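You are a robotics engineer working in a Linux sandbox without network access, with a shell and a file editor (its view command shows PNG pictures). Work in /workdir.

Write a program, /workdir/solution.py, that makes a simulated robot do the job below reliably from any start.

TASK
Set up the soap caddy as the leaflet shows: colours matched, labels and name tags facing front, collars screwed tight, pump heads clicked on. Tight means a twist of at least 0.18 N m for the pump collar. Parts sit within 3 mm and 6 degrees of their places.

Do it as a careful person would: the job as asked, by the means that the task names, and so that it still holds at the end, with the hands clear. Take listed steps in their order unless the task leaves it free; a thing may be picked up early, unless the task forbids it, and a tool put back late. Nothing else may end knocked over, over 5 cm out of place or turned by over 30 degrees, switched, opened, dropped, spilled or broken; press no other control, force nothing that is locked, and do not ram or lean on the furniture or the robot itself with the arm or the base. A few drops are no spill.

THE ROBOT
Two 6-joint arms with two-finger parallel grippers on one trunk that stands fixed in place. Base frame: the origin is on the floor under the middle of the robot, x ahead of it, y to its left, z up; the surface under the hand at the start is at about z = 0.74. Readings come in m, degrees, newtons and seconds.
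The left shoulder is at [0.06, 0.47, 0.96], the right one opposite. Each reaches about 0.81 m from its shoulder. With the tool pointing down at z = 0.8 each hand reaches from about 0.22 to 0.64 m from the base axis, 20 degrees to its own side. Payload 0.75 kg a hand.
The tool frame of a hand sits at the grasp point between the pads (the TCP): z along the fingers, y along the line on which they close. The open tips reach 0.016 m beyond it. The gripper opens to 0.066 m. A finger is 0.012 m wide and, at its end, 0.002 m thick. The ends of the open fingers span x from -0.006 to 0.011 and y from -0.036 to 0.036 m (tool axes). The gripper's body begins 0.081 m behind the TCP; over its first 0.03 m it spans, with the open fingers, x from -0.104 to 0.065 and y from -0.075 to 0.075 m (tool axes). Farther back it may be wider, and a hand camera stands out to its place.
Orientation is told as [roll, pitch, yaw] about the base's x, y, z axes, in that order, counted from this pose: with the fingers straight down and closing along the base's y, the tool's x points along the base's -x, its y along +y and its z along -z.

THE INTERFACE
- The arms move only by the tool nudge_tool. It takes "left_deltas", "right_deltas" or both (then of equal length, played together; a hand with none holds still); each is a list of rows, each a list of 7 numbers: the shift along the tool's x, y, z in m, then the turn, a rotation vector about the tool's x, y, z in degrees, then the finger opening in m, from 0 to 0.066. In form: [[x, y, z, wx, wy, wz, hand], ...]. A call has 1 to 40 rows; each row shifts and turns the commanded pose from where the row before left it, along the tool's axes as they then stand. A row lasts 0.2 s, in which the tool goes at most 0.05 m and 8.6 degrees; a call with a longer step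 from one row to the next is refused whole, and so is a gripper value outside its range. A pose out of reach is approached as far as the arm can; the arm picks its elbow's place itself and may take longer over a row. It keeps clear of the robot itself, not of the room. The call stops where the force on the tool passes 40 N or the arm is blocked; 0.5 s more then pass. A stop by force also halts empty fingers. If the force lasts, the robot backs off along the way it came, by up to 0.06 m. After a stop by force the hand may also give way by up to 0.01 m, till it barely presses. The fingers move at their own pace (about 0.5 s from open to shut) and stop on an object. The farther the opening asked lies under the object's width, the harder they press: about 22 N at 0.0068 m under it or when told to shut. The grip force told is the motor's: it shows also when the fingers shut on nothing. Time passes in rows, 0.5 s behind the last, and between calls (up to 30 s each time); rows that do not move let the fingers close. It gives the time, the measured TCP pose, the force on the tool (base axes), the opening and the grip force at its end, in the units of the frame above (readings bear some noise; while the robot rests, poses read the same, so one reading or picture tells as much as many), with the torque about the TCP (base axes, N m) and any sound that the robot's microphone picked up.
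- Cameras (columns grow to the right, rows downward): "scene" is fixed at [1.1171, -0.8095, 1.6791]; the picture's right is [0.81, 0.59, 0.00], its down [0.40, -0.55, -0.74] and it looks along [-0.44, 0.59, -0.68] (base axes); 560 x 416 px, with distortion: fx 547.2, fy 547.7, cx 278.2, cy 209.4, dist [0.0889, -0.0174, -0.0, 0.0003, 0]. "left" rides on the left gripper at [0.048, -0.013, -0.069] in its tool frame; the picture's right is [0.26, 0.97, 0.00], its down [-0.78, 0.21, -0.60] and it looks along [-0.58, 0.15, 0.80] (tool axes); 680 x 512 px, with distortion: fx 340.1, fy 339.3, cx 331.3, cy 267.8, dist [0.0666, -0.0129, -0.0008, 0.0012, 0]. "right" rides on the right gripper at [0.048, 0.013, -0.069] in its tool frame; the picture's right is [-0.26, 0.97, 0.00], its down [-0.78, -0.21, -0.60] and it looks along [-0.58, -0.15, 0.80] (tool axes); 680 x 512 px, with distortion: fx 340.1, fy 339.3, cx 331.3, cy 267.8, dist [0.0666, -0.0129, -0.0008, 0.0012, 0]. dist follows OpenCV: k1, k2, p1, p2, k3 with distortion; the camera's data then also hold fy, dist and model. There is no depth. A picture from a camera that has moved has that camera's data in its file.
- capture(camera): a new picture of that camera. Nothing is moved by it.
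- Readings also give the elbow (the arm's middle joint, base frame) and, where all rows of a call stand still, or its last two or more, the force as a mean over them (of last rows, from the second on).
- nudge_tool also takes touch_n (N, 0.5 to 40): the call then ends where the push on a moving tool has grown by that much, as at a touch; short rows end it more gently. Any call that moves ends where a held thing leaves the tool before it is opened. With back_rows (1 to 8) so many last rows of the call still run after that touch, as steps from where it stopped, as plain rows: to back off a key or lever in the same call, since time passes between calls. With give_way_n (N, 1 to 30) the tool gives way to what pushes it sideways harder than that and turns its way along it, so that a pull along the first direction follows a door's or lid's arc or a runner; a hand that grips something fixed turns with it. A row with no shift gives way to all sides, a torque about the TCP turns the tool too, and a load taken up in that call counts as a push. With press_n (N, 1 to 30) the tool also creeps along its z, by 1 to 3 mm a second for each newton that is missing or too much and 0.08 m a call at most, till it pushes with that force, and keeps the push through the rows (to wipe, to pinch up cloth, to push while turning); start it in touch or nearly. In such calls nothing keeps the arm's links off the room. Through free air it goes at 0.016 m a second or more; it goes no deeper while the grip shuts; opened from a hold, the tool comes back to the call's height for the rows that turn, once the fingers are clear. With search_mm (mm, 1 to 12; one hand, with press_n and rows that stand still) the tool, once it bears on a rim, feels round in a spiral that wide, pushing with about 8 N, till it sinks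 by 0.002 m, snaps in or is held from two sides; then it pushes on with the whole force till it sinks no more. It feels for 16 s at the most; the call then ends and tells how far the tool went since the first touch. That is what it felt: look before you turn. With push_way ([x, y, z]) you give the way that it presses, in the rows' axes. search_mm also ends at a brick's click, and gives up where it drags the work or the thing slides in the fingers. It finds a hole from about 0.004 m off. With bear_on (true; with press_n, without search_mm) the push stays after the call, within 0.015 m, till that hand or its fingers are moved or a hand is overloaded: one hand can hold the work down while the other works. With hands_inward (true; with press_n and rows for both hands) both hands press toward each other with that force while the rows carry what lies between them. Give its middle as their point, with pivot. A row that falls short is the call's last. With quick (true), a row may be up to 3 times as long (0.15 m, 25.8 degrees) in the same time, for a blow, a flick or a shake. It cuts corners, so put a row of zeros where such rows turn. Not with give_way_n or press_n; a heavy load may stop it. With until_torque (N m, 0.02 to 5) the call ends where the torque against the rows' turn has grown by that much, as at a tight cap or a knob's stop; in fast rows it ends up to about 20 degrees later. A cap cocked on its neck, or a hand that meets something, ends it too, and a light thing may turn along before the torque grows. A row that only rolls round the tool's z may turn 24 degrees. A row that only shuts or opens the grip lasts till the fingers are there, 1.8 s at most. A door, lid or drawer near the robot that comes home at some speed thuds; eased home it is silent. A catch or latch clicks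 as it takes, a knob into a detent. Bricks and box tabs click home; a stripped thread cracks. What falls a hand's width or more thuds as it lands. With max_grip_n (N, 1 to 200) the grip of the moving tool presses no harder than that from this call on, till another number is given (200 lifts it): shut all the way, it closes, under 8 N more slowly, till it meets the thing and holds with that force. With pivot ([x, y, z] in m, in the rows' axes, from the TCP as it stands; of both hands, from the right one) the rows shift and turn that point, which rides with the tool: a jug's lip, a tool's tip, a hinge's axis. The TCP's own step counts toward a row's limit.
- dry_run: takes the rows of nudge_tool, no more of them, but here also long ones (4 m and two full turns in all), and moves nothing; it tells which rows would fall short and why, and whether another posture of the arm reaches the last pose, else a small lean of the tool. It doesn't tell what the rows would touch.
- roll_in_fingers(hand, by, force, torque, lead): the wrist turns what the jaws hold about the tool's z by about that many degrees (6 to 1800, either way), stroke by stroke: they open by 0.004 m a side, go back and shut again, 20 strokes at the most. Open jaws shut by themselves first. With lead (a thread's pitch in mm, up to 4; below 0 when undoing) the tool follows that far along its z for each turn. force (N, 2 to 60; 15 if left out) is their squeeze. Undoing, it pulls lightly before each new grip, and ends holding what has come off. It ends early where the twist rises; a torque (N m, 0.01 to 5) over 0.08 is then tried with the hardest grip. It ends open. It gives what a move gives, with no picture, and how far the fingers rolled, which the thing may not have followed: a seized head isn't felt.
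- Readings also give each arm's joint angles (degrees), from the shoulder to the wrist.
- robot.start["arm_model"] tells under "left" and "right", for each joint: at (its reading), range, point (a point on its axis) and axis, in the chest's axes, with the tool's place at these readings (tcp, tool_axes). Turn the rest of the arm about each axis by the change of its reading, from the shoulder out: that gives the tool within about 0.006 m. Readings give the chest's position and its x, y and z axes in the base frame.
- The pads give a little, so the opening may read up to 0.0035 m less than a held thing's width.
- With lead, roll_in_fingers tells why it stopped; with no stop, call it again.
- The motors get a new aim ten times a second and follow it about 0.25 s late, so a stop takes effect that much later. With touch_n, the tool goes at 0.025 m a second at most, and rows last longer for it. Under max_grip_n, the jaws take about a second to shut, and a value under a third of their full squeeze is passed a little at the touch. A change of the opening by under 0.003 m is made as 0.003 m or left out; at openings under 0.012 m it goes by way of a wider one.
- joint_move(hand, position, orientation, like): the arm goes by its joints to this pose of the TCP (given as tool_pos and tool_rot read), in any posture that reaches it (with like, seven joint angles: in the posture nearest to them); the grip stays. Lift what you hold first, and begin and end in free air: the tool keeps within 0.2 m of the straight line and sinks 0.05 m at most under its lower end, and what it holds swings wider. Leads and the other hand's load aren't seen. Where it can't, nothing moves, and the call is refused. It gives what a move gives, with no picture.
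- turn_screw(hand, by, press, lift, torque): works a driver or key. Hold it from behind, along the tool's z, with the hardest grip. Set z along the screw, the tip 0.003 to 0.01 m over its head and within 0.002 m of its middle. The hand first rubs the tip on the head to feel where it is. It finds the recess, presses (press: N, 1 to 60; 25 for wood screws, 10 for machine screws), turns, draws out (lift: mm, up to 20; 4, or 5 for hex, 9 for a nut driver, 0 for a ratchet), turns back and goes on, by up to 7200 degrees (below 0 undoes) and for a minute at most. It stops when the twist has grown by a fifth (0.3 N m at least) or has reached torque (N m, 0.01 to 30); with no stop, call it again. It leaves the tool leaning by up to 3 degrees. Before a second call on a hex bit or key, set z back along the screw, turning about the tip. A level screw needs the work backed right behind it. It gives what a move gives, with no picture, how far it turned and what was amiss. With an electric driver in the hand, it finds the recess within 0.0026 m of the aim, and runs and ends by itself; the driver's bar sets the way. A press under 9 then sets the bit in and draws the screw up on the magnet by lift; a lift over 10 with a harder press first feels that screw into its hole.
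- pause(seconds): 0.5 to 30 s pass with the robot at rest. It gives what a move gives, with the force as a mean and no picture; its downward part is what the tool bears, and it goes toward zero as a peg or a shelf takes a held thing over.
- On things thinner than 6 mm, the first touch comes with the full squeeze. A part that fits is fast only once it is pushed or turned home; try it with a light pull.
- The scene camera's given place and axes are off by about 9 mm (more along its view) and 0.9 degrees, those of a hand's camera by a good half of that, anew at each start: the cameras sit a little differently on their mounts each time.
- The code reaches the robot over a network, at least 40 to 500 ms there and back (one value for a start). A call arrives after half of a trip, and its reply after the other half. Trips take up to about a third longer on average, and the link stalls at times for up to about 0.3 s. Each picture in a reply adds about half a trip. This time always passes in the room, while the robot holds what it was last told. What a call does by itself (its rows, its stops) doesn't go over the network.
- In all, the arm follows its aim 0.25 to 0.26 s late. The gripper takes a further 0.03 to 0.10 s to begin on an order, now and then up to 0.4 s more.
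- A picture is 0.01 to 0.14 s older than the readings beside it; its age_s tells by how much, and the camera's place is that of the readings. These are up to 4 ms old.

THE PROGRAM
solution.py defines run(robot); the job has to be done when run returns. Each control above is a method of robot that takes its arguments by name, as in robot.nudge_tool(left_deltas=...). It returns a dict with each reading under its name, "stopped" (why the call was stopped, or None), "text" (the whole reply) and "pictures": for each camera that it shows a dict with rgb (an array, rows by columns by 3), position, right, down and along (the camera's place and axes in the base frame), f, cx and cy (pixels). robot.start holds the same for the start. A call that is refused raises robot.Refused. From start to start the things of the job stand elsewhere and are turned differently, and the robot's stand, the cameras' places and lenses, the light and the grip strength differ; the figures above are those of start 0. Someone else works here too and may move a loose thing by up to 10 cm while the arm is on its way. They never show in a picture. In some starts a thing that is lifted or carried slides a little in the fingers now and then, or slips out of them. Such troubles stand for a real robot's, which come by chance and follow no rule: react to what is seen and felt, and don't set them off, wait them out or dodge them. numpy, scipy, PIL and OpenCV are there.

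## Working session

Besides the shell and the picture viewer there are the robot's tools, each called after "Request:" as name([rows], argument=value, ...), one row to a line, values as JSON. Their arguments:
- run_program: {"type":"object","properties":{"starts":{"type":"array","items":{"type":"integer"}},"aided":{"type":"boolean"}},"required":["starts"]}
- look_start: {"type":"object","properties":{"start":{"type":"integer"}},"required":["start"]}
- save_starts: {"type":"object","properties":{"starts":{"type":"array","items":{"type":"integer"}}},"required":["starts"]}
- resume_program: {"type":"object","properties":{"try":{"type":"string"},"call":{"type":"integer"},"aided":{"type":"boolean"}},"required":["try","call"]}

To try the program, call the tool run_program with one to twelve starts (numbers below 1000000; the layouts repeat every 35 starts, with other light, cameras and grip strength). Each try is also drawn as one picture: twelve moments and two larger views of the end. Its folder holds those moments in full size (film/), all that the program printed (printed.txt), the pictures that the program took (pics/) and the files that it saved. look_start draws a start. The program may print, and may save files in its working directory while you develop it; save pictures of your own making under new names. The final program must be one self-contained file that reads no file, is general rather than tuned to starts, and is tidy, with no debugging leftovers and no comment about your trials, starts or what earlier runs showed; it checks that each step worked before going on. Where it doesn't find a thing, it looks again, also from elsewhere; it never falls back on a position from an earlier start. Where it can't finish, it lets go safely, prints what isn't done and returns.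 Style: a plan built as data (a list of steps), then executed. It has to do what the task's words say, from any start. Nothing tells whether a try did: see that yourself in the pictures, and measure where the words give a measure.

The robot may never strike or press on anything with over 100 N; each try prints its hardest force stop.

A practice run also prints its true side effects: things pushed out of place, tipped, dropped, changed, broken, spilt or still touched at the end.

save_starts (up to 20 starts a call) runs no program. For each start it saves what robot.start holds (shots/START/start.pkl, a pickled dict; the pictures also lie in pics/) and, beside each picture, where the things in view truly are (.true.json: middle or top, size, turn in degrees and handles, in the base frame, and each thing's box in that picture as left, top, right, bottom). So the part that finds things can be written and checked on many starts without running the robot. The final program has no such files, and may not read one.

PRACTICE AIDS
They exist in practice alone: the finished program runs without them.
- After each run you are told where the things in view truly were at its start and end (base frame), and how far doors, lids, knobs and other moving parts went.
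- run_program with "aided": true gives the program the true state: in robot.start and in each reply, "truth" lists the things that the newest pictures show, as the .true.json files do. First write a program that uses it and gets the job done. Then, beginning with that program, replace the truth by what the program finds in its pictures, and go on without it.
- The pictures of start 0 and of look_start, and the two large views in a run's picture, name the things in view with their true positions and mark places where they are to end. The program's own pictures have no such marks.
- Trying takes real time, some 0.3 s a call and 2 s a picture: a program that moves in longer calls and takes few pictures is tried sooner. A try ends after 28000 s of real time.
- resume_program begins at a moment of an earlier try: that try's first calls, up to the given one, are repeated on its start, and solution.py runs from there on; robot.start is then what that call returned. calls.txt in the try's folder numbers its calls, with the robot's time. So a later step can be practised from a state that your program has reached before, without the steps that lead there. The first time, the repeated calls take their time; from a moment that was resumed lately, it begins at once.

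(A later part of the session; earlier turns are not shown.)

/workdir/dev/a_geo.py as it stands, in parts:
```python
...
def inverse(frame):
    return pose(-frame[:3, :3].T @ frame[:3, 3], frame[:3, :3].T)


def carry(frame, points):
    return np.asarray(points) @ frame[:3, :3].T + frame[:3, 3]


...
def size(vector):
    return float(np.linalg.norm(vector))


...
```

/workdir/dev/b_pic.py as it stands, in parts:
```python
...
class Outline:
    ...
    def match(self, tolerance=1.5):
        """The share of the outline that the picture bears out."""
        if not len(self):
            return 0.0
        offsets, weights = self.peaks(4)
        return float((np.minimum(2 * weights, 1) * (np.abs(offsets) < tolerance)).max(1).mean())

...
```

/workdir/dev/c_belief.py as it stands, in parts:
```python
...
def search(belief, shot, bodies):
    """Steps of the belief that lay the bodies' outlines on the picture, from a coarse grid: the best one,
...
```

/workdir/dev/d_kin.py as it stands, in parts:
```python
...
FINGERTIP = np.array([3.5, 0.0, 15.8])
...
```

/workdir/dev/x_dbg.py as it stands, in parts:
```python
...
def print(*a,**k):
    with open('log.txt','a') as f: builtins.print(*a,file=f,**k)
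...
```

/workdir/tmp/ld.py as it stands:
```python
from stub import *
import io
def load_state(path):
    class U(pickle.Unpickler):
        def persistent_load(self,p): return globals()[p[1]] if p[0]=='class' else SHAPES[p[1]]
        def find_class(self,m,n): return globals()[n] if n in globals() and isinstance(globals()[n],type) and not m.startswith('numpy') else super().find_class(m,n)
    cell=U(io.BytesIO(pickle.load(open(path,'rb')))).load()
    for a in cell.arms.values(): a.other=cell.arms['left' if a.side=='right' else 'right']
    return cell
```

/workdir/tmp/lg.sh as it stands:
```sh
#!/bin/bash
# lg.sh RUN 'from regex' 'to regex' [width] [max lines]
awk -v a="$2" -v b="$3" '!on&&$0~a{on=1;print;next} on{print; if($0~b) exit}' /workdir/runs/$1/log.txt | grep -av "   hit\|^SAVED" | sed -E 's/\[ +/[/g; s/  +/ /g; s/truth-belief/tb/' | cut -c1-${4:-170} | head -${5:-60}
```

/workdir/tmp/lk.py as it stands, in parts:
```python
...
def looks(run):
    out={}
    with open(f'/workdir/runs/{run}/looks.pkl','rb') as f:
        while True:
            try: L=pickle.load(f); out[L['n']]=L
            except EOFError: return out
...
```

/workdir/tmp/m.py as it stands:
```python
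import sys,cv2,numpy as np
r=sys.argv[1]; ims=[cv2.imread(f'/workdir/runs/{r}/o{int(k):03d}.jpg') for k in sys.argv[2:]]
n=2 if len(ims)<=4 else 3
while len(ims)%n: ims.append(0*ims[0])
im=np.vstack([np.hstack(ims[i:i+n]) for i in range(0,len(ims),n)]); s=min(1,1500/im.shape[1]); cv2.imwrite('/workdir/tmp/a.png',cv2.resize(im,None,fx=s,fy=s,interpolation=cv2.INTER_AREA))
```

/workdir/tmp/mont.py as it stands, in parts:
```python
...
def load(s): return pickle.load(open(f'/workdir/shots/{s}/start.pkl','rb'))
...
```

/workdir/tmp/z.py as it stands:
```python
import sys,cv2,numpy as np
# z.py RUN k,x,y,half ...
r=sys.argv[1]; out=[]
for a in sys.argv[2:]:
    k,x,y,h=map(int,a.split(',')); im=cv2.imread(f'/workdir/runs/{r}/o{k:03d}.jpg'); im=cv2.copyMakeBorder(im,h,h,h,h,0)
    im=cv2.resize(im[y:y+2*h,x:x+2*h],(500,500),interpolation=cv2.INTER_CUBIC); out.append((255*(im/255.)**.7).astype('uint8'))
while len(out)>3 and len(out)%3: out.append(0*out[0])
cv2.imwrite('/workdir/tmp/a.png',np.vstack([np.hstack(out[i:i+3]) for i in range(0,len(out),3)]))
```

View /workdir/tmp/a.png

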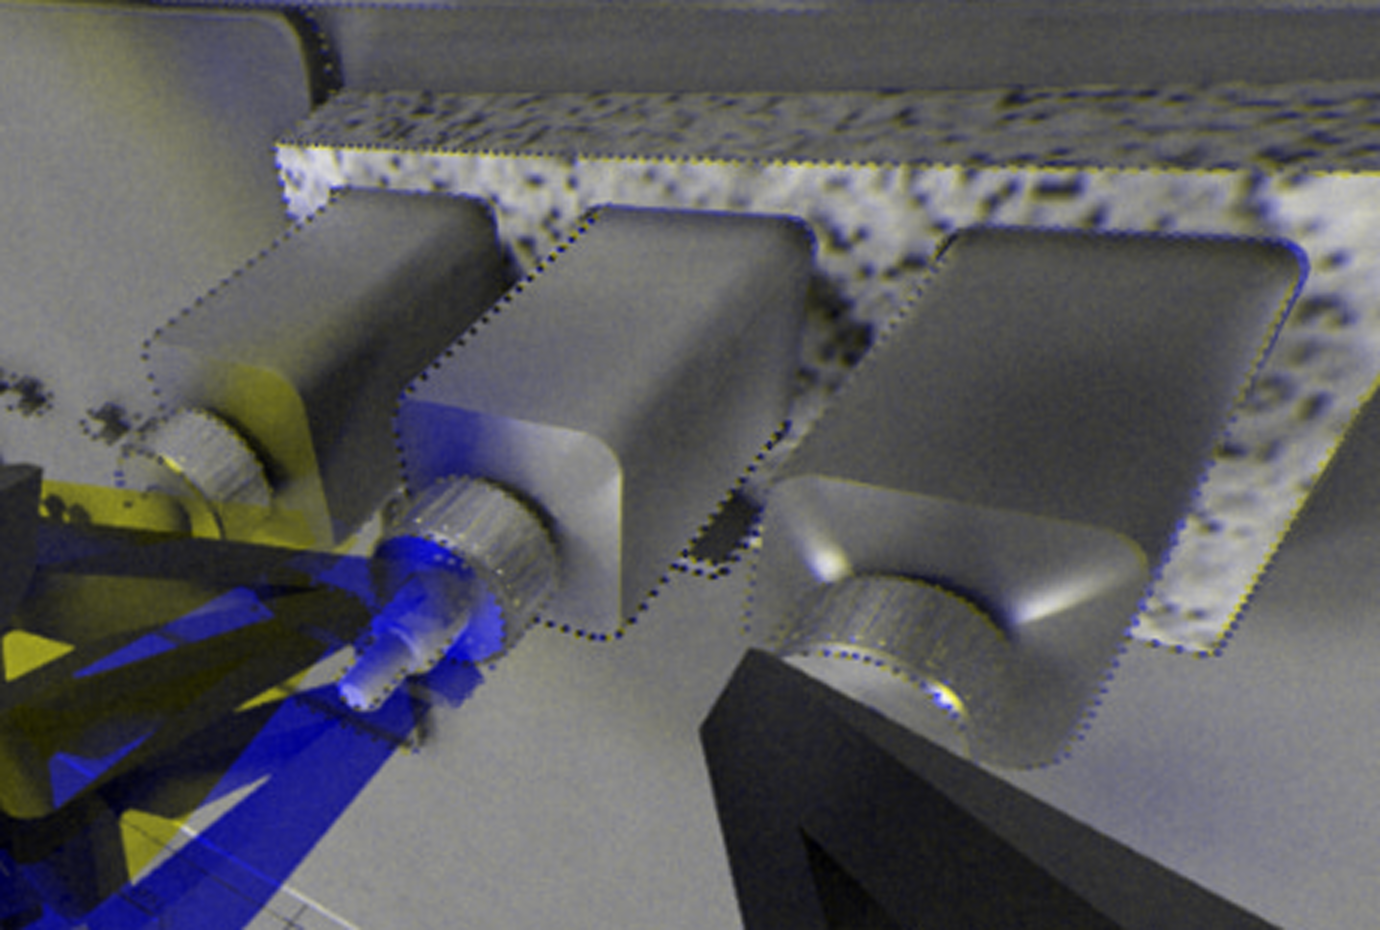

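```bash
cd /workdir/runs; ls | wc -l; for d in 04[5-9]_* 05*; do [ -f $d/log.txt ] || continue; t=$(grep -a "^TROUBLE" $d/log.txt | sed -E 's/^TROUBLE //; s/ [0-9]+$//' | uniq -c | sed -E 's/^ +//; s/.{0,0}(put|stand|slide|screw|click|see that|draw|clear)[^:]*: /\1: /' | cut -c1-80 | head -4 | tr '\n' '|'); f=$(grep -ac "^FAILED" $d/log.txt); echo "$d F$f $t"; done | cut -c1-260
```

```text
98
045_start8 F0 
046_start1 F0 
046_start17 F0 
046_start22 F0 
046_start8 F0 
047_start7 F1 1 put: the collar is not where it was|1 put: the head is not where it was|1 put: not found: purple clip|1 put: not found: purple clip, head|
047_start8 F1 2 draw: the caddy does not come to where it is needed|1 put: the purple clip is not where it was|3 put: not found: purple clip|
048_start35 F0 
048_start36 F0 
048_start47 F0 
048_start52 F0 1 slide: the orange clip is not where it was|
048_start65 F1 4 put: the purple tag is not where it was|
048_start68 F1 4 slide: the purple clip cannot be brought to its place|
049_start52 F0 1 slide: the right arm was held up: out of reach|1 slide: the orange clip is not where it was|
050_start100 F1 1 put: the purple tag is not where it was|1 put: the teal tag is not where it was|4 stand: no clear route for the right arm|
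050_start103 F1 1 put: the teal tag cannot be passed from hand to hand|1 see that: the orange clip is not where it was|
050_start38 F0 
050_start40 F1 1 click: the head does not click on|1 click: the right arm was held up: stopped (right hand): the force on the tool |1 click: the right arm was held up: stopped (right hand): the force on the tool |1 click: the right arm was held up: stopped (ri
050_start43 F1 2 put: no clear route for the left arm|1 slide: the orange bottle is not where it was|1 slide: the teal bottle is not where it was|
050_start45 F0 1 stand: the purple bottle is not where it was|1 see that: the teal clip is not where it was|
050_start54 F1 1 put: the pump is not where it was|1 click: the head is not where it was|1 click: the right arm was held up: stopped (right hand): the force on the tool |1 click: the right arm was held up: stopped (right hand): the force on the tool |
050_start57 F1 4 put: no clear route for the left arm|
050_start58 F1 1 put: the purple bottle is not where it was|1 put: no clear route for the right arm|
050_start63 F1 2 stand: the purple bottle is not where it was|2 stand: the purple bottle does not go into its place|
050_start66 F0 1 clear: the teal bottle slipped out of the fingers|1 clear: the teal bottle is not where it was|1 put: the pump does not go into its place|1 put: the pump slipped out of the fingers|
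050_start87 F0 1 click: the right arm was held up: stopped (right hand): the force on the tool |1 click: the right arm was held up: stopped (right hand): the force on the tool |1 click: the right arm was held up: stopped (right hand): the force on the tool |1 
051_start100 F2 5 slide: the purple clip cannot be brought to its place|
051_start103 F2 1 slide: the fingers did not get a proper hold of the purple clip|4 slide: the purple clip cannot be brought to its place|
051_start104 F2 1 put: the teal tag cannot be passed from hand to hand|5 slide: the purple clip cannot be brought to its place|
051_start40 F2 1 click: the head is not where it was|4 click: the orange bottle is not where it was|
051_start43 F2 5 slide: the purple clip cannot be brought to its place|
051_start54 F2 5 click: the head does not click on|
051_start57 F2 1 put: the collar is not where it was|4 put: the collar cannot be brought to its place|
051_start58 F2 5 click: the head cannot be brought to its place|
051_start63 F2 1 slide: the orange bottle is not where it was|5 CRASH take the hands away Traceback (most recent call last):|
051_start66 F0 1 see that: the orange clip does not sit as it should|
051_start82 F0 1 slide: the purple clip is not where it was|1 see that: the orange clip does not sit as it should|
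051_start92 F2 1 slide: the orange clip is not where it was|4 slide: the orange clip cannot be brought to its place|
052_start54 F0 
053_start0 F0 
053_start5 F0 
054_start0 F0 
054_start113 F2 1 screw: the collar is not where it was|1 slide: the purple clip is not where it was|
054_start117 F0 
054_start122 F0 1 see that: the teal clip does not sit as it should|1 see that: the orange clip does not sit as it should|
054_start124 F1 1 see that: the purple clip does not sit as it should|1 see that: the purple clip is not where it was|2 see that: the purple clip does not sit as it should|1 see that: the purple clip is not where it was|
054_start127 F2 1 stand: the purple bottle slipped out of the fingers|
054_start128 F2 1 put: the purple tag is not where it was|5 put: the fingers did not get a proper hold of the pump|
054_start135 F2 5 slide: the teal clip cannot be brought to its place|
054_start136 F2 1 stand: the orange bottle is not where it was|1 slide: the fingers did not get a proper hold of the purple clip|5 slide: the orange clip cannot be brought to its place|
054_start138 F2 5 slide: the orange clip cannot be brought to its place|
054_start139 F2 5 slide: the orange clip cannot be brought to its place|
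054_start5 F0 
```

```bash
cd /workdir/runs; grep -a -B6 -A3 "slipped out" 0[345]*/log.txt | grep -av "   hit\|^SAVED" | sed -E 's/\[ +/[/g; s/  +/ /g; s/np.float64//g' | cut -c1-170 | head -90
```

```text
050_start66/log.txt-STEP 3 clear the way to the purple tag call 40 t 139.3 cpu 92
050_start66/log.txt-== teal bottle right lean 0 az 348 down w23.4 cost 0.01 [-170. -370. 0.] passes 0
050_start66/log.txt- look 25 sighted tool [-0.12 -0.06 0.54 0.03 -0.09 -0.17] r pump:0.12 caddy:0.85 0.5s
050_start66/log.txt- look 26 sighted tool [-0.1 0.08 -0.27 0.04 -0.06 -0.02] r caddy:0.83 0.3s
050_start66/log.txt- look 27 grasp tool [-0.18 0.3 -0.01 0.01 -0.03 0.04] r caddy:0.83 0.2s
050_start66/log.txt- ! 158.3 ['stopped in row 4 (right hand): the held thing left the tool; the commanded pose is now the measured one']
050_start66/log.txt:TROUBLE clear the way to the purple tag : the teal bottle slipped out of the fingers 49
050_start66/log.txt- review teal bottle
050_start66/log.txt- look 28 locate tool [0.28 -0.71 -0.26 -0.12 -0.02 0.01] r pump:0.11 caddy:0.84 teal bottle:0.33 0.5s
050_start66/log.txt- look 29 locate tool [-0.05 0.09 -0.33 -0.25 0.06 0.08] r teal bottle:0.37 0.2s
--
050_start66/log.txt- look 164 held [0.29, 0.52, 0.49] [17.49 4.88 -33.16 -2.09 14.09 2.9 ]
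050_start66/log.txt- look 165 line_up tool [-0.07 -0.12 0.23 -0.07 0.04 0.01] l pump:0.75 0.1s
050_start66/log.txt- own [4.77 -0.74 120.64 -0.37 -0.35 0.27] [17.49 5.14 -33.21 -2.14 14.05 3.05] truth-belief [-1.95 1.26 -0.64]
050_start66/log.txt- look 166 line_up tool [0.25 0.1 0.14 0.05 -0.02 -0.09] r caddy:0.80 pump:0.44 0.3s
050_start66/log.txt- obs [4.72 -0.7 120.67 -0.4 -0.34 0.09] [17.49 5.14 -33.21 -2.14 14.05 3.05] truth-belief [-1.96 1.27 -0.65]
050_start66/log.txt- ! 1050.0 ['stopped in row 23 (left hand): the held thing left the tool; the commanded pose is now the measured one']
050_start66/log.txt:TROUBLE put a pump into the teal bottle : the pump slipped out of the fingers 460
050_start66/log.txt- review pump
050_start66/log.txt- look 167 locate tool [0.54 0.23 -0.06 0.05 -0.11 -0.13] r pump:0.32 pump:0.12 caddy:0.88 pump:0.32 0.8s
050_start66/log.txt- look 168 locate tool [-0.13 -0.24 0.04 -0.06 0.08 -0.08] r caddy:0.78 pump:0.40 0.2s
--
054_start127/log.txt-== purple bottle left lean 42 az 120 up w23.4 cost 1.14 [-53.8 38.17 7.87] passes 0
054_start127/log.txt- look 108 sighted tool [-0.13 -0.13 -0.01 0.03 -0.08 -0.08] l caddy:0.83 0.2s
054_start127/log.txt- look 109 sighted tool [0.03 0.14 -0.02 0.04 0.02 0.03] l caddy:0.83 0.2s
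054_start127/log.txt- look 110 grasp tool [0.05 -0.05 0.44 -0.01 -0.04 0.01] l caddy:0.83 0.2s
054_start127/log.txt- look 111 held [(0.81), (0.77), (0.74), (0.8)] [-0.78 1.27 0.34 -0.19 -0.36 -0.58]
054_start127/log.txt- ! 690.2 ['stopped in row 22 (left hand): the held thing left the tool; the commanded pose is now the measured one']
054_start127/log.txt:TROUBLE stand the purple bottle in its pocket : the purple bottle slipped out of the fingers 294
054_start127/log.txt- review purple bottle
054_start127/log.txt- look 112 locate tool [0.03 -0.16 -0.59 -0.07 -0.08 -0.05] l caddy:0.94 teal tag:0.19 purple bottle:0.01 0.4s
054_start127/log.txt- look 113 locate tool [-0.31 -0.34 -0.3 -0.09 0.17 0.09] l leaflet:0.17 caddy:0.72 teal bottle:0.30 orange bottle:0.08 teal tag:0.43 purple bottle:0.
```

```bash
cd /workdir/tmp; ./lg.sh 054_start128 '^STEP 12' '^FAILED' 200 36 | sed 's/np.float64//g'; echo; ./lg.sh 054_start124 '^STEP 28' '^STEP 29' 200 60 | sed 's/np.float64//g'
```

```text
STEP 12 put a pump into the teal bottle call 275 t 626.1 cpu 175
== pump left lean 49 az 90 down w13.2 cost 2.08 [-43.67 -57.03 15.4 ] passes 0
 look 110 sighted tool [-0.19 -0.05 0.24 0.04 0.14 0.12] l caddy:0.79 0.3s
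 look 111 sighted tool [-0.38 0.24 0.19 0.11 0.09 -0. ] l teal bottle:0.28 0.4s
 look 112 grasp tool [0.01 0.32 -0.27 0.05 0.14 0.18] l teal bottle:0.45 purple bottle:0.40 0.4s
TROUBLE put a pump into the teal bottle : the fingers did not get a proper hold of the pump 283
 review pump
 look 113 locate tool [-0.49 0.25 0. 0.09 -0.12 -0.24] l caddy:0.79 0.4s
== pump left lean 49 az 90 down w13.2 cost 2.08 [-43.9 -57.07 15.4 ] passes 0
 look 114 sighted tool [0.42 -0.98 1.1 -0.39 -0. 0.24] l caddy:0.78 0.3s
 look 115 sighted tool [-0.3 0.72 -0.59 0.31 -0.11 -0.21] l teal bottle:0.28 0.4s
 look 116 grasp tool [-0.26 -0.09 0.21 -0.02 0.13 0.06] l teal bottle:0.44 0.4s
TROUBLE put a pump into the teal bottle : the fingers did not get a proper hold of the pump 296
 review pump
 look 117 locate tool [0.16 -0.38 0.28 -0.11 -0.15 -0.03] l caddy:0.78 0.3s
== pump left lean 49 az 90 down w13.2 cost 2.07 [-43.97 -57.02 15.43] passes 0
 look 118 sighted tool [0.25 -0.26 0.09 -0.06 -0. 0.13] l caddy:0.72 teal bottle:0.47 0.3s
 look 119 sighted tool [-0.53 0.39 -0.08 0.14 -0. -0.17] l teal bottle:0.24 0.4s
 look 120 grasp tool [-0.07 0.12 0.15 0.02 0.04 0.05] l teal bottle:0.39 0.4s
TROUBLE put a pump into the teal bottle : the fingers did not get a proper hold of the pump 311
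 review pump
 look 121 locate tool [0.2 0.02 -0.05 -0.03 -0.08 -0.02] l caddy:0.77 0.3s
== pump left lean 49 az 90 down w13.2 cost 2.06 [-44.01 -56.95 15.45] passes 0
 look 122 sighted tool [-0.17 -0.17 -0.15 -0.04 0.11 0.05] l caddy:0.74 0.3s
 look 123 sighted tool [-0.11 -0.04 -0.03 0.07 -0.04 -0.11] l teal bottle:0.14 0.4s
 look 124 grasp tool [-0.06 0.1 -0.18 0.06 0.03 0.02] l teal bottle:0.36 0.4s
TROUBLE put a pump into the teal bottle : the fingers did not get a proper hold of the pump 323
 review pump
 look 125 locate tool [0.02 0.3 0.01 0.04 -0.04 -0.02] l caddy:0.79 0.3s
== pump left lean 49 az 90 down w13.2 cost 2.06 [-44. -56.9 15.47] passes 0
 look 126 sighted tool [0.05 -0.43 0.24 -0.16 0.07 0.1 ] l caddy:0.73 0.3s
 look 127 sighted tool [-0. 0.45 -0.25 0.13 -0.06 -0.07] l teal bottle:0.22 0.4s
 look 128 grasp tool [-0.36 0.11 0.35 0.01 0.1 0.02] l teal bottle:0.41 purple bottle:0.45 0.4s
TROUBLE put a pump into the teal bottle : the fingers did not get a proper hold of the pump 336
FAILED Could not put a pump into the teal bottle: the fingers did not get a proper hold of the pump.

STEP 28 see that the purple lock clip sits right call 1109 t 2259.1 cpu 324
 look 389 locate tool [-0.69 -0.37 -0.47 -0.01 0.16 0.03] l caddy:0.82 teal bottle:0.48 0.6s
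 check purple clip [3.07 0. 0.07 0.01 0.01 -0.91] tb [-1.54 -0.67 -0.21] 
== regrip purple clip [3.07 -0.05 0.06 0. 0.01 -0.91]
 look 390 sighted tool [0.71 -0.2 -0.06 -0.1 -0.13 -0.02] l caddy:0.89 0.4s
 look 391 sighted tool [0.14 -0.35 -0. -0.07 -0.05 -0.05] l caddy:0.89 0.4s
 look 392 grasp tool [0.27 0.09 0.06 -0.01 -0.04 0.03] l caddy:0.91 0.4s
 look 393 sighted tool [0.36 -0.31 -0.21 -0.08 -0.07 -0.01] l caddy:0.88 0.4s
 seated [0.51 0.07 -0. -0. 0. -0.67] tb [-0.87 -0.76 -0.14] 1126 
TROUBLE see that the purple lock clip sits right : the purple clip does not sit as it should 1126
 look 394 locate tool [0.59 -0.07 -0.3 -0.08 -0.11 -0.02] l caddy:0.90 0.4s
 check purple clip [0.43 -0.87 -0. 0.03 0.03 -6.04] tb [-0.86 0.7 -0.18] 
== regrip purple clip [0.42 -0.88 -0. -0. 0. -6.04]
 look 395 sighted tool [0.21 -0.28 -0.06 -0.08 -0.03 0.03] l caddy:0.88 purple clip:0.40 0.8s
TROUBLE see that the purple lock clip sits right : the purple clip is not where it was 1132
 review purple clip
 look 396 locate tool [0.5 -0.44 -0.15 -0.14 -0.1 -0.01] l caddy:0.90 0.4s
 look 397 locate tool [0.16 -0.02 0.11 -0.01 -0.02 -0. ] l caddy:0.90 0.4s
 check purple clip [0.41 -0.63 -0.01 0.04 0.04 -7.74] tb [-0.8 0.5 -0.16] 
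== regrip purple clip [0.4 -0.64 -0.01 -0. 0. -7.74]
 look 398 sighted tool [0.34 0.03 -0.1 -0.02 -0.07 0.01] l caddy:0.89 purple clip:0.34 0.7s
 look 399 sighted tool [0.05 -0.23 -0.65 -0.07 0.01 -0.01] l caddy:0.90 purple clip:0.33 0.7s
 look 400 grasp tool [-0.12 -0.22 0.33 -0.07 0.01 -0.01] l caddy:0.91 teal bottle:0.38 purple clip:0.35 0.7s
 look 401 sighted tool [0.09 -0.12 -0.34 -0.02 -0.01 0. ] l caddy:0.89 teal clip:0.45 0.5s
 seated [-0.08 0.25 0. 0. 0. 3.56] tb [-1.25 -0.51 -0.06] 1153 
TROUBLE see that the purple lock clip sits right : the purple clip does not sit as it should 1153
 look 402 locate tool [0.5 -0.26 -0.32 -0.1 -0.09 -0.03] l caddy:0.91 teal clip:0.43 0.7s
 check purple clip [0.25 0.01 0. -0.03 -0.02 4.59] tb [-1.62 -0.51 -0.1 ] 
== regrip purple clip [0.25 0. 0. -0. 0. 4.59]
 look 403 sighted tool [-0.02 -0.38 0.05 -0.07 -0.02 0. ] l caddy:0.88 teal clip:0.46 0.4s
 look 404 sighted tool [0.21 -0.09 -0.08 -0.02 -0.06 -0.03] l caddy:0.89 0.4s
 look 405 grasp tool [-0.05 -0.02 -0.22 -0.01 0.03 0.04] l caddy:0.89 0.4s
 look 406 sighted tool [0.13 -0.06 -0.2 -0.02 -0.02 0.03] l caddy:0.89 0.5s
 seated [-0.5 -0.67 0. -0. 0. -1.28] tb [-0.9 0.03 0. ] 1171 
TROUBLE see that the purple lock clip sits right : the purple clip does not sit as it should 1171
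 look 407 locate tool [0.39 -0.32 0.38 -0.15 -0.11 -0.03] l caddy:0.91 0.4s
 check purple clip [-0.4 -1.7 -0.01 0.03 0.03 -5.92] tb [-1.04 1.51 -0.03] 
== regrip purple clip [-0.43 -1.69 -0. -0. -0. -5.92]
 look 408 sighted tool [0.14 -0.27 -0.1 -0.07 -0.02 0.03] l caddy:0.89 purple clip:0.27 0.7s
TROUBLE see that the purple lock clip sits right : the purple clip is not where it was 1177
FAILED Could not see that the purple lock clip sits right: the purple clip is not where it was.
STEP 33 take the hands away call 1177 t 2348.0 cpu 336
STEP 29 click a head onto the purple bottle call 1182 t 2364.2 cpu 336
```

```bash
cd /workdir/tmp; python3 m.py 054_start128 110 111 112 113; cp a.png b.png; python3 m.py 054_start124 389 394 395 396 402 407
```

```text
(no output)
```

View /workdir/tmp/b.png

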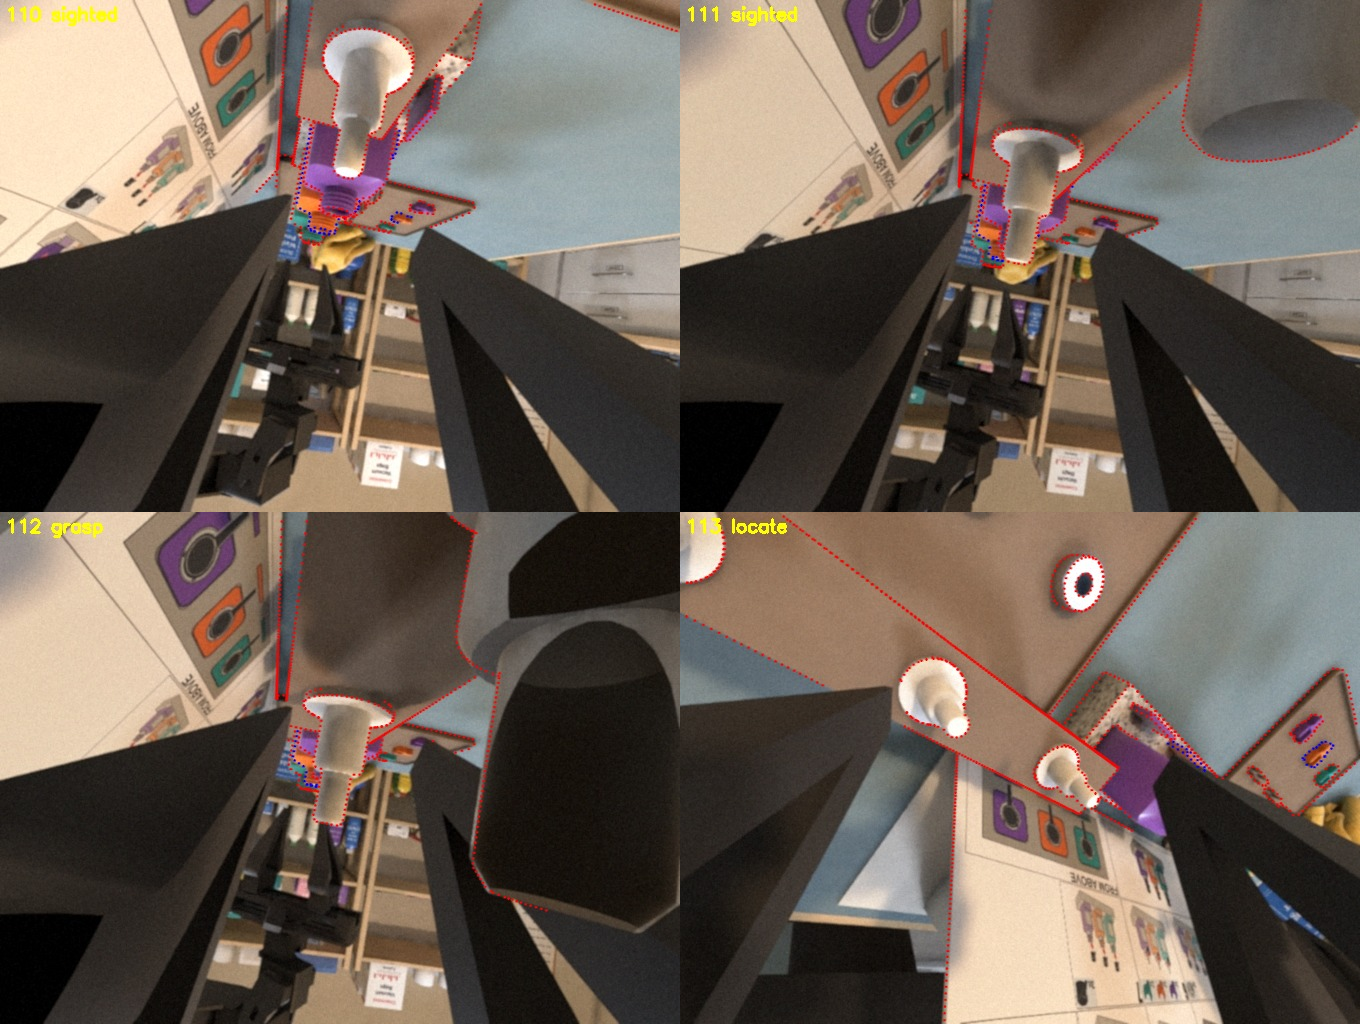

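View /workdir/tmp/a.png

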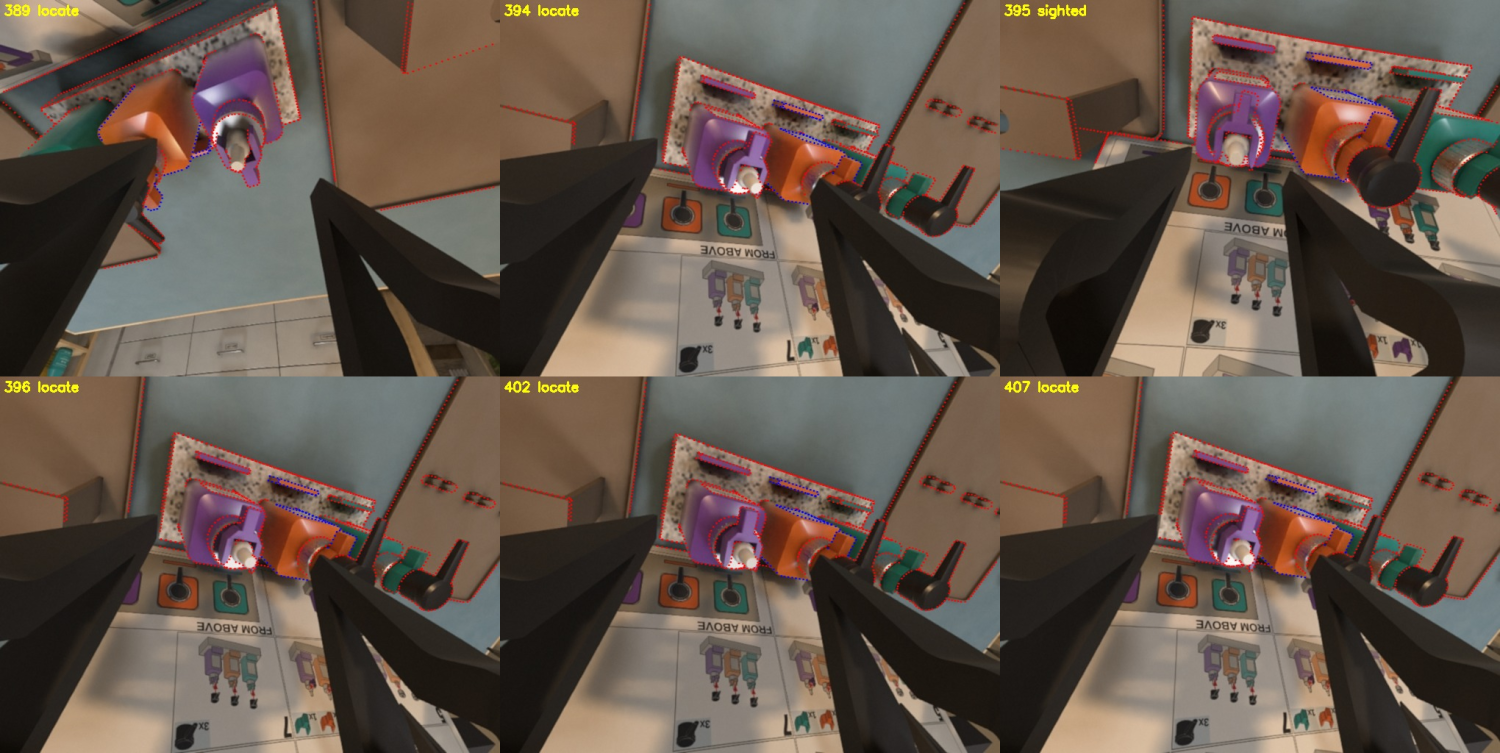

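```bash
cd /workdir/tmp; cat lk.py | head -20; cat > r12.py <<'E'
from ld import *
L=[];f=open('/workdir/runs/054_start128/looks.pkl','rb')
while True:
    try: L.append(pickle.load(f))
    except EOFError: break
for l in L:
    if l['n'] in (112,116,120,124,128):
        ps=[T for k,c,T,m,h in l['things'] if k=='pump']; ps.sort(key=lambda T:size((inverse(l['tool'])@T)[:3,3]-0))
        out=[]
        for T in ps:
            R=inverse(T)@l['tool']; out.append((carry(R,FINGERTIP).round(1),carry(inverse(R),(0,0,143)).round(1),carry(inverse(R),(0,0,122)).round(1)))
        print(l['n'],l['width'],*sorted(out,key=lambda o:size(o[0][:2]))[:2])
E
python3 r12.py; grep -n "" ../runs/054_start128/printed.txt | head; python3 z.py 054_start128 112,350,230,120 120,350,230,120 128,350,230,120
```

```text
from ld import *
import glob,os,json
from PIL import Image
def looks(run):
    out={}
    with open(f'/workdir/runs/{run}/looks.pkl','rb') as f:
        while True:
            try: L=pickle.load(f); out[L['n']]=L
            except EOFError: return out
def pic_of(run,L):
    o=cv2.imread(f"/workdir/runs/{run}/o{L['n']:03d}.jpg")[...,::-1].astype(float)
    fs=[f for f in glob.glob(f"/workdir/runs/{run}/pics/*_{L['side']}.png") if L['call']-2<=int(os.path.basename(f).split('_')[0])<L['call']+120]
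    f=min(fs,key=lambda f:np.abs(np.array(Image.open(f))[::8,::8,:3]-o[::8,::8]).mean())
    d=json.load(open(f[:-4]+'.json')); d['rgb']=np.array(Image.open(f))[...,:3]; return d
def scene(run,L):
    B=Belief(); cam=Body(B,None,np.eye(4),spread(0,0)); T=[]
    for k,c,F,m,h in L['things']:
        t=Thing(B,k,F,spread(0,0),c); T.append(t)
    tool=Body(B,None,L['tool'],spread(0,0),fingers(L['width']))
    return B,Shot(View(pic_of(run,L)),cam,[(tool,1.0)],T),T
112 31.6 (array([  0.4,  -2.8, 118.7]), array([-12.7,  -0.3,  -2.6]), array([ 2.9, -0.3, 11.5])) (array([  0.4, -74.7, 118.4]), array([ 35.1,   0.1, -56.3]), array([ 50.7,  -0.1, -42.3]))
116 30.8 (array([  0.7,  -2.8, 119. ]), array([-12.4,  -0.7,  -2.4]), array([ 3.2, -0.7, 11.7])) (array([  1. , -74.9, 118.9]), array([ 35.5,  -0.5, -56.1]), array([ 51.1,  -0.5, -42.1]))
120 31.0 (array([  0.1,  -2.8, 119.4]), array([-12.1,  -0.1,  -2.2]), array([ 3.4, -0.1, 11.9])) (array([  0.5, -75. , 119.2]), array([ 35.8,  -0.6, -56. ]), array([ 51.4,  -0.6, -42. ]))
124 31.6 (array([  0.8,  -2.1, 119.3]), array([-12.6,  -0.9,  -1.7]), array([ 3. , -0.8, 12.4])) (array([  1.4, -74.3, 119. ]), array([ 35.4,  -0.9, -55.5]), array([ 51. ,  -0.9, -41.5]))
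128 31.6 (array([  0.3,  -3.2, 118.9]), array([-12.2,  -0.3,  -2.7]), array([ 3.4, -0.3, 11.3])) (array([  0.9, -75.4, 118.5]), array([ 35.6,  -0.7, -56.7]), array([ 51.2,  -0.7, -42.7]))
1:Could not put a pump into the teal bottle: the fingers did not get a proper hold of the pump.
2:Not done: put a pump into the teal bottle; put a pump into the orange bottle; put a pump into the purple bottle; put a collar on the teal bottle; screw the teal bottle's collar tight; put a collar on the orange bottle; screw the orange bottle's collar tight; put a collar on the purple bottle; screw the purple bottle's collar tight; slide the purple lock clip on; slide the orange lock clip on; slide the teal lock clip on; see that the teal lock clip sits right; click a head onto the teal bottle; see that the orange lock clip sits right; click a head onto the orange bottle; see that the purple lock clip sits right; click a head onto the purple bottle; see that the teal bottle's head faces front; see that the orange bottle's head faces front; see that the purple bottle's head faces front; take the hands away
```

View /workdir/tmp/a.png

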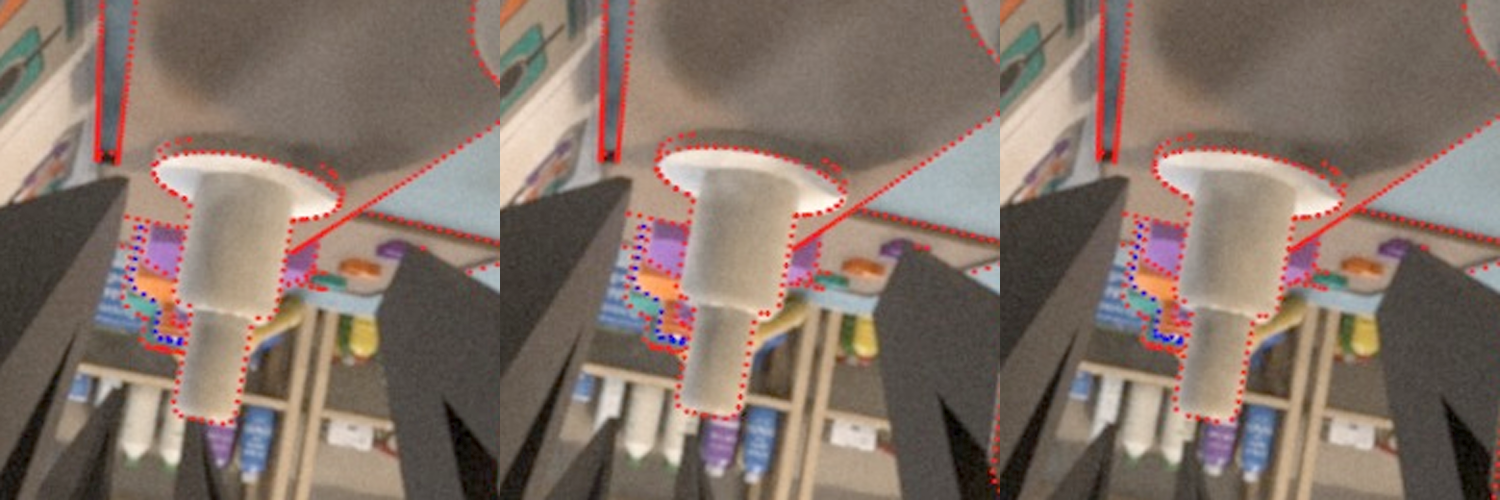

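```bash
cd /workdir/runs; python3 - <<'E'
import re,glob,collections,numpy as np
for d in sorted(glob.glob('05[014]_*')):
    try: L=open(d+'/log.txt',errors='ignore').read().split('\n')
    except: continue
    cur=None; W=collections.defaultdict(list); F=[]
    for l in L:
        m=re.match(r'== (?:\w+ )?(tag|bottle|pump|collar|clip|head) \w+ lean (\d+).* w([\d.]+)',l)
        if m: cur=(m[1],float(m[3]),int(m[2]))
        m=re.search(r'(home|press 3|slid).* w=([\d.]+)/([\d.]+)',l)
        if m and cur: W[cur[:2]].append((round(float(m[2])-cur[1],1),cur[2])); F.append(float(m[3]))
    if F: print(d,np.median(F),' '.join(f"{k[0][:3]}:{min(v)[0]}..{max(v)[0]}" for k,v in W.items() if k[0]!='tag'),[x for k,v in W.items() if k[0]=='pump' for x in v])
E
```

```text
050_start100 27.0 bot:-0.4..-0.4 []
050_start103 33.0 bot:-1.3..-1.0 pum:-1.6..-1.6 col:-0.1..-0.1 cli:-1.1..-0.7 cli:-0.3..-0.3 hea:0.2..0.2 [(-1.6, 42), (-1.6, 30), (-1.6, 18)]
050_start38 33.0 bot:-1.4..-0.6 pum:-1.8..-1.8 col:-1.4..-0.2 cli:-0.9..-0.9 hea:-1.6..-0.8 [(-1.8, 23), (-1.8, 12), (-1.8, 1)]
050_start40 33.1 bot:-1.3..-0.6 pum:-1.6..-1.6 col:-0.7..-0.1 cli:-1.1..-0.7 hea:0.2..0.4 [(-1.6, 42), (-1.6, 24), (-1.6, 12)]
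050_start43 33.1 bot:-1.1..-0.8 pum:-1.9..-1.6 col:-0.8..0.0 cli:-0.9..-0.9 [(-1.9, 48), (-1.9, 36), (-1.6, 24)]
050_start45 32.1 bot:-1.4..-0.6 pum:-1.9..-1.9 col:-1.0..-0.1 cli:-0.9..-0.9 hea:-0.6..0.1 [(-1.9, 30), (-1.9, 11), (-1.9, 1)]
050_start54 33.05 bot:-1.4..-1.0 pum:-1.8..-1.8 col:-0.2..0.2 cli:-0.4..0.0 cli:-0.9..-0.9 hea:-0.4..0.3 [(-1.8, 48), (-1.8, 36), (-1.8, 24)]
050_start58 22.9 bot:-1.2..-0.5 pum:-1.7..-1.5 col:0.0..0.2 [(-1.7, 48), (-1.7, 36), (-1.5, 24)]
050_start63 32.8  []
050_start66 26.15 bot:-1.2..-1.2 pum:-1.9..-1.5 [(-1.5, 48), (-1.9, 48), (-1.9, 48), (-1.5, 48)]
050_start87 33.1 bot:-0.8..-0.8 pum:-1.9..-1.9 col:-0.2..0.2 cli:-1.1..-1.1 hea:-1.4..0.2 [(-1.9, 48), (-1.9, 36), (-1.9, 24)]
051_start100 27.0 bot:-0.7..-0.4 pum:-1.7..-1.7 col:-1.2..0.4 [(-1.7, 19), (-1.7, 5), (-1.7, 1)]
051_start103 33.0 bot:-1.3..-1.3 pum:-1.6..-1.6 col:-0.4..-0.1 cli:-1.1..-1.1 [(-1.6, 42), (-1.6, 30), (-1.6, 18)]
051_start104 28.0 bot:-1.1..-0.5 pum:-1.9..-1.7 col:-1.0..0.1 [(-1.9, 48), (-1.7, 36), (-1.7, 24)]
051_start40 32.9 bot:-1.5..-1.1 pum:-1.8..-1.6 col:-0.7..-0.1 cli:-1.1..-0.9 hea:0.9..0.9 [(-1.8, 48), (-1.8, 36), (-1.6, 19)]
051_start43 33.0 bot:-1.4..-1.1 pum:-1.9..-1.6 col:-0.6..0.0 [(-1.9, 42), (-1.9, 30), (-1.6, 18)]
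051_start54 32.95 bot:-0.6..-0.6 pum:-1.8..-1.8 col:-1.4..0.2 cli:-0.9..-0.9 hea:0.3..0.3 [(-1.8, 48), (-1.8, 37), (-1.8, 24)]
051_start57 30.85 bot:-0.7..-0.5 pum:-1.8..-1.8 [(-1.8, 24), (-1.8, 12), (-1.8, 0)]
051_start58 22.95 bot:-0.8..-0.5 pum:-1.7..-1.5 col:0.2..0.3 cli:-0.8..-0.7 [(-1.7, 55), (-1.7, 42), (-1.5, 30)]
051_start63 33.0 bot:-1.1..-0.6 pum:-1.8..-1.6 col:-1.2..-0.1 [(-1.8, 31), (-1.6, 18), (-1.8, 6)]
051_start66 25.95 bot:-1.2..-0.4 pum:-1.9..-1.9 col:-0.6..0.2 cli:-0.1..-0.1 cli:-0.7..-0.7 hea:0.2..0.6 [(-1.9, 43), (-1.9, 30), (-1.9, 25)]
051_start82 29.0 bot:-1.5..-0.6 pum:-1.8..-1.5 col:-1.0..0.2 cli:-1.1..-0.8 hea:-1.4..0.4 [(-1.5, 42), (-1.8, 30), (-1.8, 18)]
051_start92 29.1 bot:-0.8..-0.8 pum:-1.9..-1.5 col:-1.0..0.2 cli:-0.1..-0.1 cli:-0.7..-0.7 [(-1.9, 24), (-1.9, 12), (-1.5, 1)]
054_start113 26.05 bot:-1.1..-1.1 pum:-1.7..-1.7 col:-0.6..0.3 cli:-0.8..-0.8 [(-1.7, 48), (-1.7, 36), (-1.7, 24)]
054_start117 24.9 bot:-0.5..-0.5 pum:-1.7..-1.7 col:-0.2..0.1 cli:-0.9..-0.7 hea:-0.7..0.9 [(-1.7, 48), (-1.7, 37), (-1.7, 24)]
054_start122 29.0 bot:-1.0..-0.6 pum:-1.8..-1.8 col:-0.2..0.2 cli:-0.9..-0.9 hea:-0.8..0.3 [(-1.8, 49), (-1.8, 36), (-1.8, 24)]
054_start124 33.1 bot:-1.3..-0.7 pum:-1.7..-1.7 col:-1.2..0.0 cli:-1.0..-1.0 hea:-0.9..0.1 [(-1.7, 36), (-1.7, 24), (-1.7, 18)]
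054_start127 30.9  []
054_start128 33.05 bot:-1.2..-0.6 []
054_start135 29.9 bot:-0.8..-0.5 pum:-1.7..-1.7 col:-1.2..0.3 cli:-1.0..-0.7 [(-1.7, 17), (-1.7, 6), (-1.7, 1)]
054_start136 33.0 bot:-1.4..-0.5 pum:-1.9..-1.9 col:-0.8..0.1 cli:-0.9..-0.9 [(-1.9, 42), (-1.9, 30), (-1.9, 18)]
054_start138 30.8 bot:-1.4..-0.5 pum:-1.7..-1.7 col:0.0..0.0 cli:-1.0..-1.0 [(-1.7, 42), (-1.7, 30), (-1.7, 18)]
054_start139 33.0 bot:-1.5..-0.6 pum:-2.0..-1.8 col:-0.2..0.2 cli:-1.1..-0.9 [(-1.8, 43), (-1.8, 31), (-2.0, 18)]
```

```bash
cd /workdir; cat dev/c_belief.py | sed -n 1,135p
```

```text
# ---------------------------------------------------------------------- what is known, and how well

SCREEN_MARGINS = {"caddy": -2.0, "tray": None, "holder": None}


class Belief:
    """The bodies whose poses are estimated, and the joint covariance of their errors."""

    def __init__(self):
        self.bodies, self.doubt = [], np.zeros((0, 0))

    def add(self, body, doubt):
        body.span = slice(len(self.doubt), len(self.doubt) + len(doubt))
        self.bodies.append(body)
        self.doubt = block_diag(self.doubt, doubt)

    def drop_from(self, body):
        """Forget a body and all that were added after it."""
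        self.bodies, self.doubt = self.bodies[:self.bodies.index(body)], self.doubt[:body.span.start, :body.span.start]

    def keep(self):
        return self.doubt.copy(), [dict(vars(body)) for body in self.bodies]

    def restore(self, kept):
        self.doubt = kept[0].copy()
        for body, state in zip(self.bodies, kept[1]):
            vars(body).update(state)

    def correct(self, step):
        for body in self.bodies:
            if step[body.span].any():
                body.correct(step[body.span])

    def rewrite(self, span, rows, noise):
        """Make a part of the errors a linear mix of all of them, plus fresh noise."""
        cross = rows @ self.doubt
        self.doubt[span], self.doubt[:, span] = cross, cross.T
        self.doubt[span, span] = cross @ rows.T + noise

    def measure(self, rows, misses, noise):
        """Take in measurements that are linear in the errors."""
        cross = self.doubt @ rows.T
        gain = np.linalg.solve(rows @ cross + noise, cross.T).T
        self.correct(gain @ misses)
        self.doubt -= gain @ cross.T
        self.doubt = (self.doubt + self.doubt.T) / 2


class Body:
    """Something with an estimated pose in the frame of its parent, or of the world if it has none."""

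    def __init__(self, belief, parent, local, doubt, shape=None, tone=None):
        self.belief, self.parent, self.local, self.shape, self.tone = belief, parent, local, shape, tone
        belief.add(self, doubt)

    @property
    def frame(self):
        return self.parent.frame @ self.local if self.parent else self.local

    def correct(self, step):
        self.local = shifted(self.local, step)

    def own_rows(self):
        return np.eye(6)

    def rows(self, point):
        """How the belief's errors shift a point of this body, and turn the body, in the world's axes."""
        rows = self.parent.rows(point) if self.parent else np.zeros((6, len(self.belief.doubt)))
        axes = np.kron(np.eye(2), self.parent.frame[:3, :3]) if self.parent else np.eye(6)
        rows[:, self.span] += lever(self.frame[:3, 3], point) @ axes @ self.own_rows()
        return rows

    def rows_against(self, other, point=None):
        """The same for the motion against another body or the world, in that body's axes."""
        point = self.frame[:3, 3] if point is None else point
        if other is None:
            return self.rows(point)
        return np.kron(np.eye(2), other.frame[:3, :3].T) @ (self.rows(point) - other.rows(point))

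    def doubt_against(self, other):
        """How far, as a standard deviation, the body's outskirts may be off."""
        rows = self.rows_against(other, carry(self.frame, self.shape.middle))
        rows[3:] *= 0.6 * self.shape.radius
        return np.sqrt(np.abs(np.linalg.eigvalsh(rows @ self.belief.doubt @ rows.T)[-1]))

    def attach(self, parent):
        """Let the body ride on another from now on, where it is."""
        self.belief.rewrite(self.span, self.rows_against(parent), 0.0)
        self.parent, self.local = parent, inverse(parent.frame) @ self.frame if parent else self.frame

    def put(self, parent, local, doubt):
        """Forget what was known of the body and start again."""
        self.parent, self.local = parent, local
        self.belief.rewrite(self.span, np.zeros((6, len(self.belief.doubt))), doubt)

    def loosen(self, doubt, centre=None):
        """The body may have moved about a point of its own: the doubt is in its parent's axes."""
        arm = np.eye(6) if centre is None else lever(carry(self.local, centre), self.local[:3, 3])
        self.belief.doubt[self.span, self.span] += arm @ doubt @ arm.T

    def rides_on(self, other):
        return self.parent is not None and (self.parent is other or self.parent.rides_on(other))


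class Shot:
    """A view and the body of its camera; and the hands (with margins) and things that may hide others in it."""

    def __init__(self, view, camera, hands=(), things=()):
        self.view, self.camera, self.hands, self.things = view, camera, hands, things

    def frozen(self):
        """The same shot with its camera and the hands left where they are now, to use when the arms have moved."""
        belief = self.camera.belief
        camera = Body(belief, self.camera, np.eye(4), spread(0, 0))
        camera.attach(None)
        hands = [(Body(belief, camera, inverse(camera.frame) @ hand.frame, np.zeros((0, 0)), hand.shape), margin)
                 for hand, margin in self.hands]
        return Shot(self.view, camera, hands, self.things)

    def screens(self, body):
        """The shapes that may hide a body, with their frames as the camera has them, and their margins."""
        back = inverse(self.camera.frame)
        others = [*self.hands, *[(thing, SCREEN_MARGINS.get(thing.kind, 0.4)) for thing in self.things if not thing.lost]]
        return [(other.shape, back @ other.frame, margin) for other, margin in others
                if other is not body and margin is not None]

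    def may_show(self, body):
        middle = carry(inverse(self.camera.frame) @ body.frame, body.shape.middle)
        half_view = self.view.size / 2 / self.view.focal
        return (np.abs(middle[:2]) - 1.1 * half_view * middle[2] < 1.5 * body.shape.radius).all()

    def outline(self, body, spacing=4.0):
        return Outline(self.view, body.shape, body.tone, inverse(self.camera.frame) @ body.frame, self.screens(body), spacing)
```

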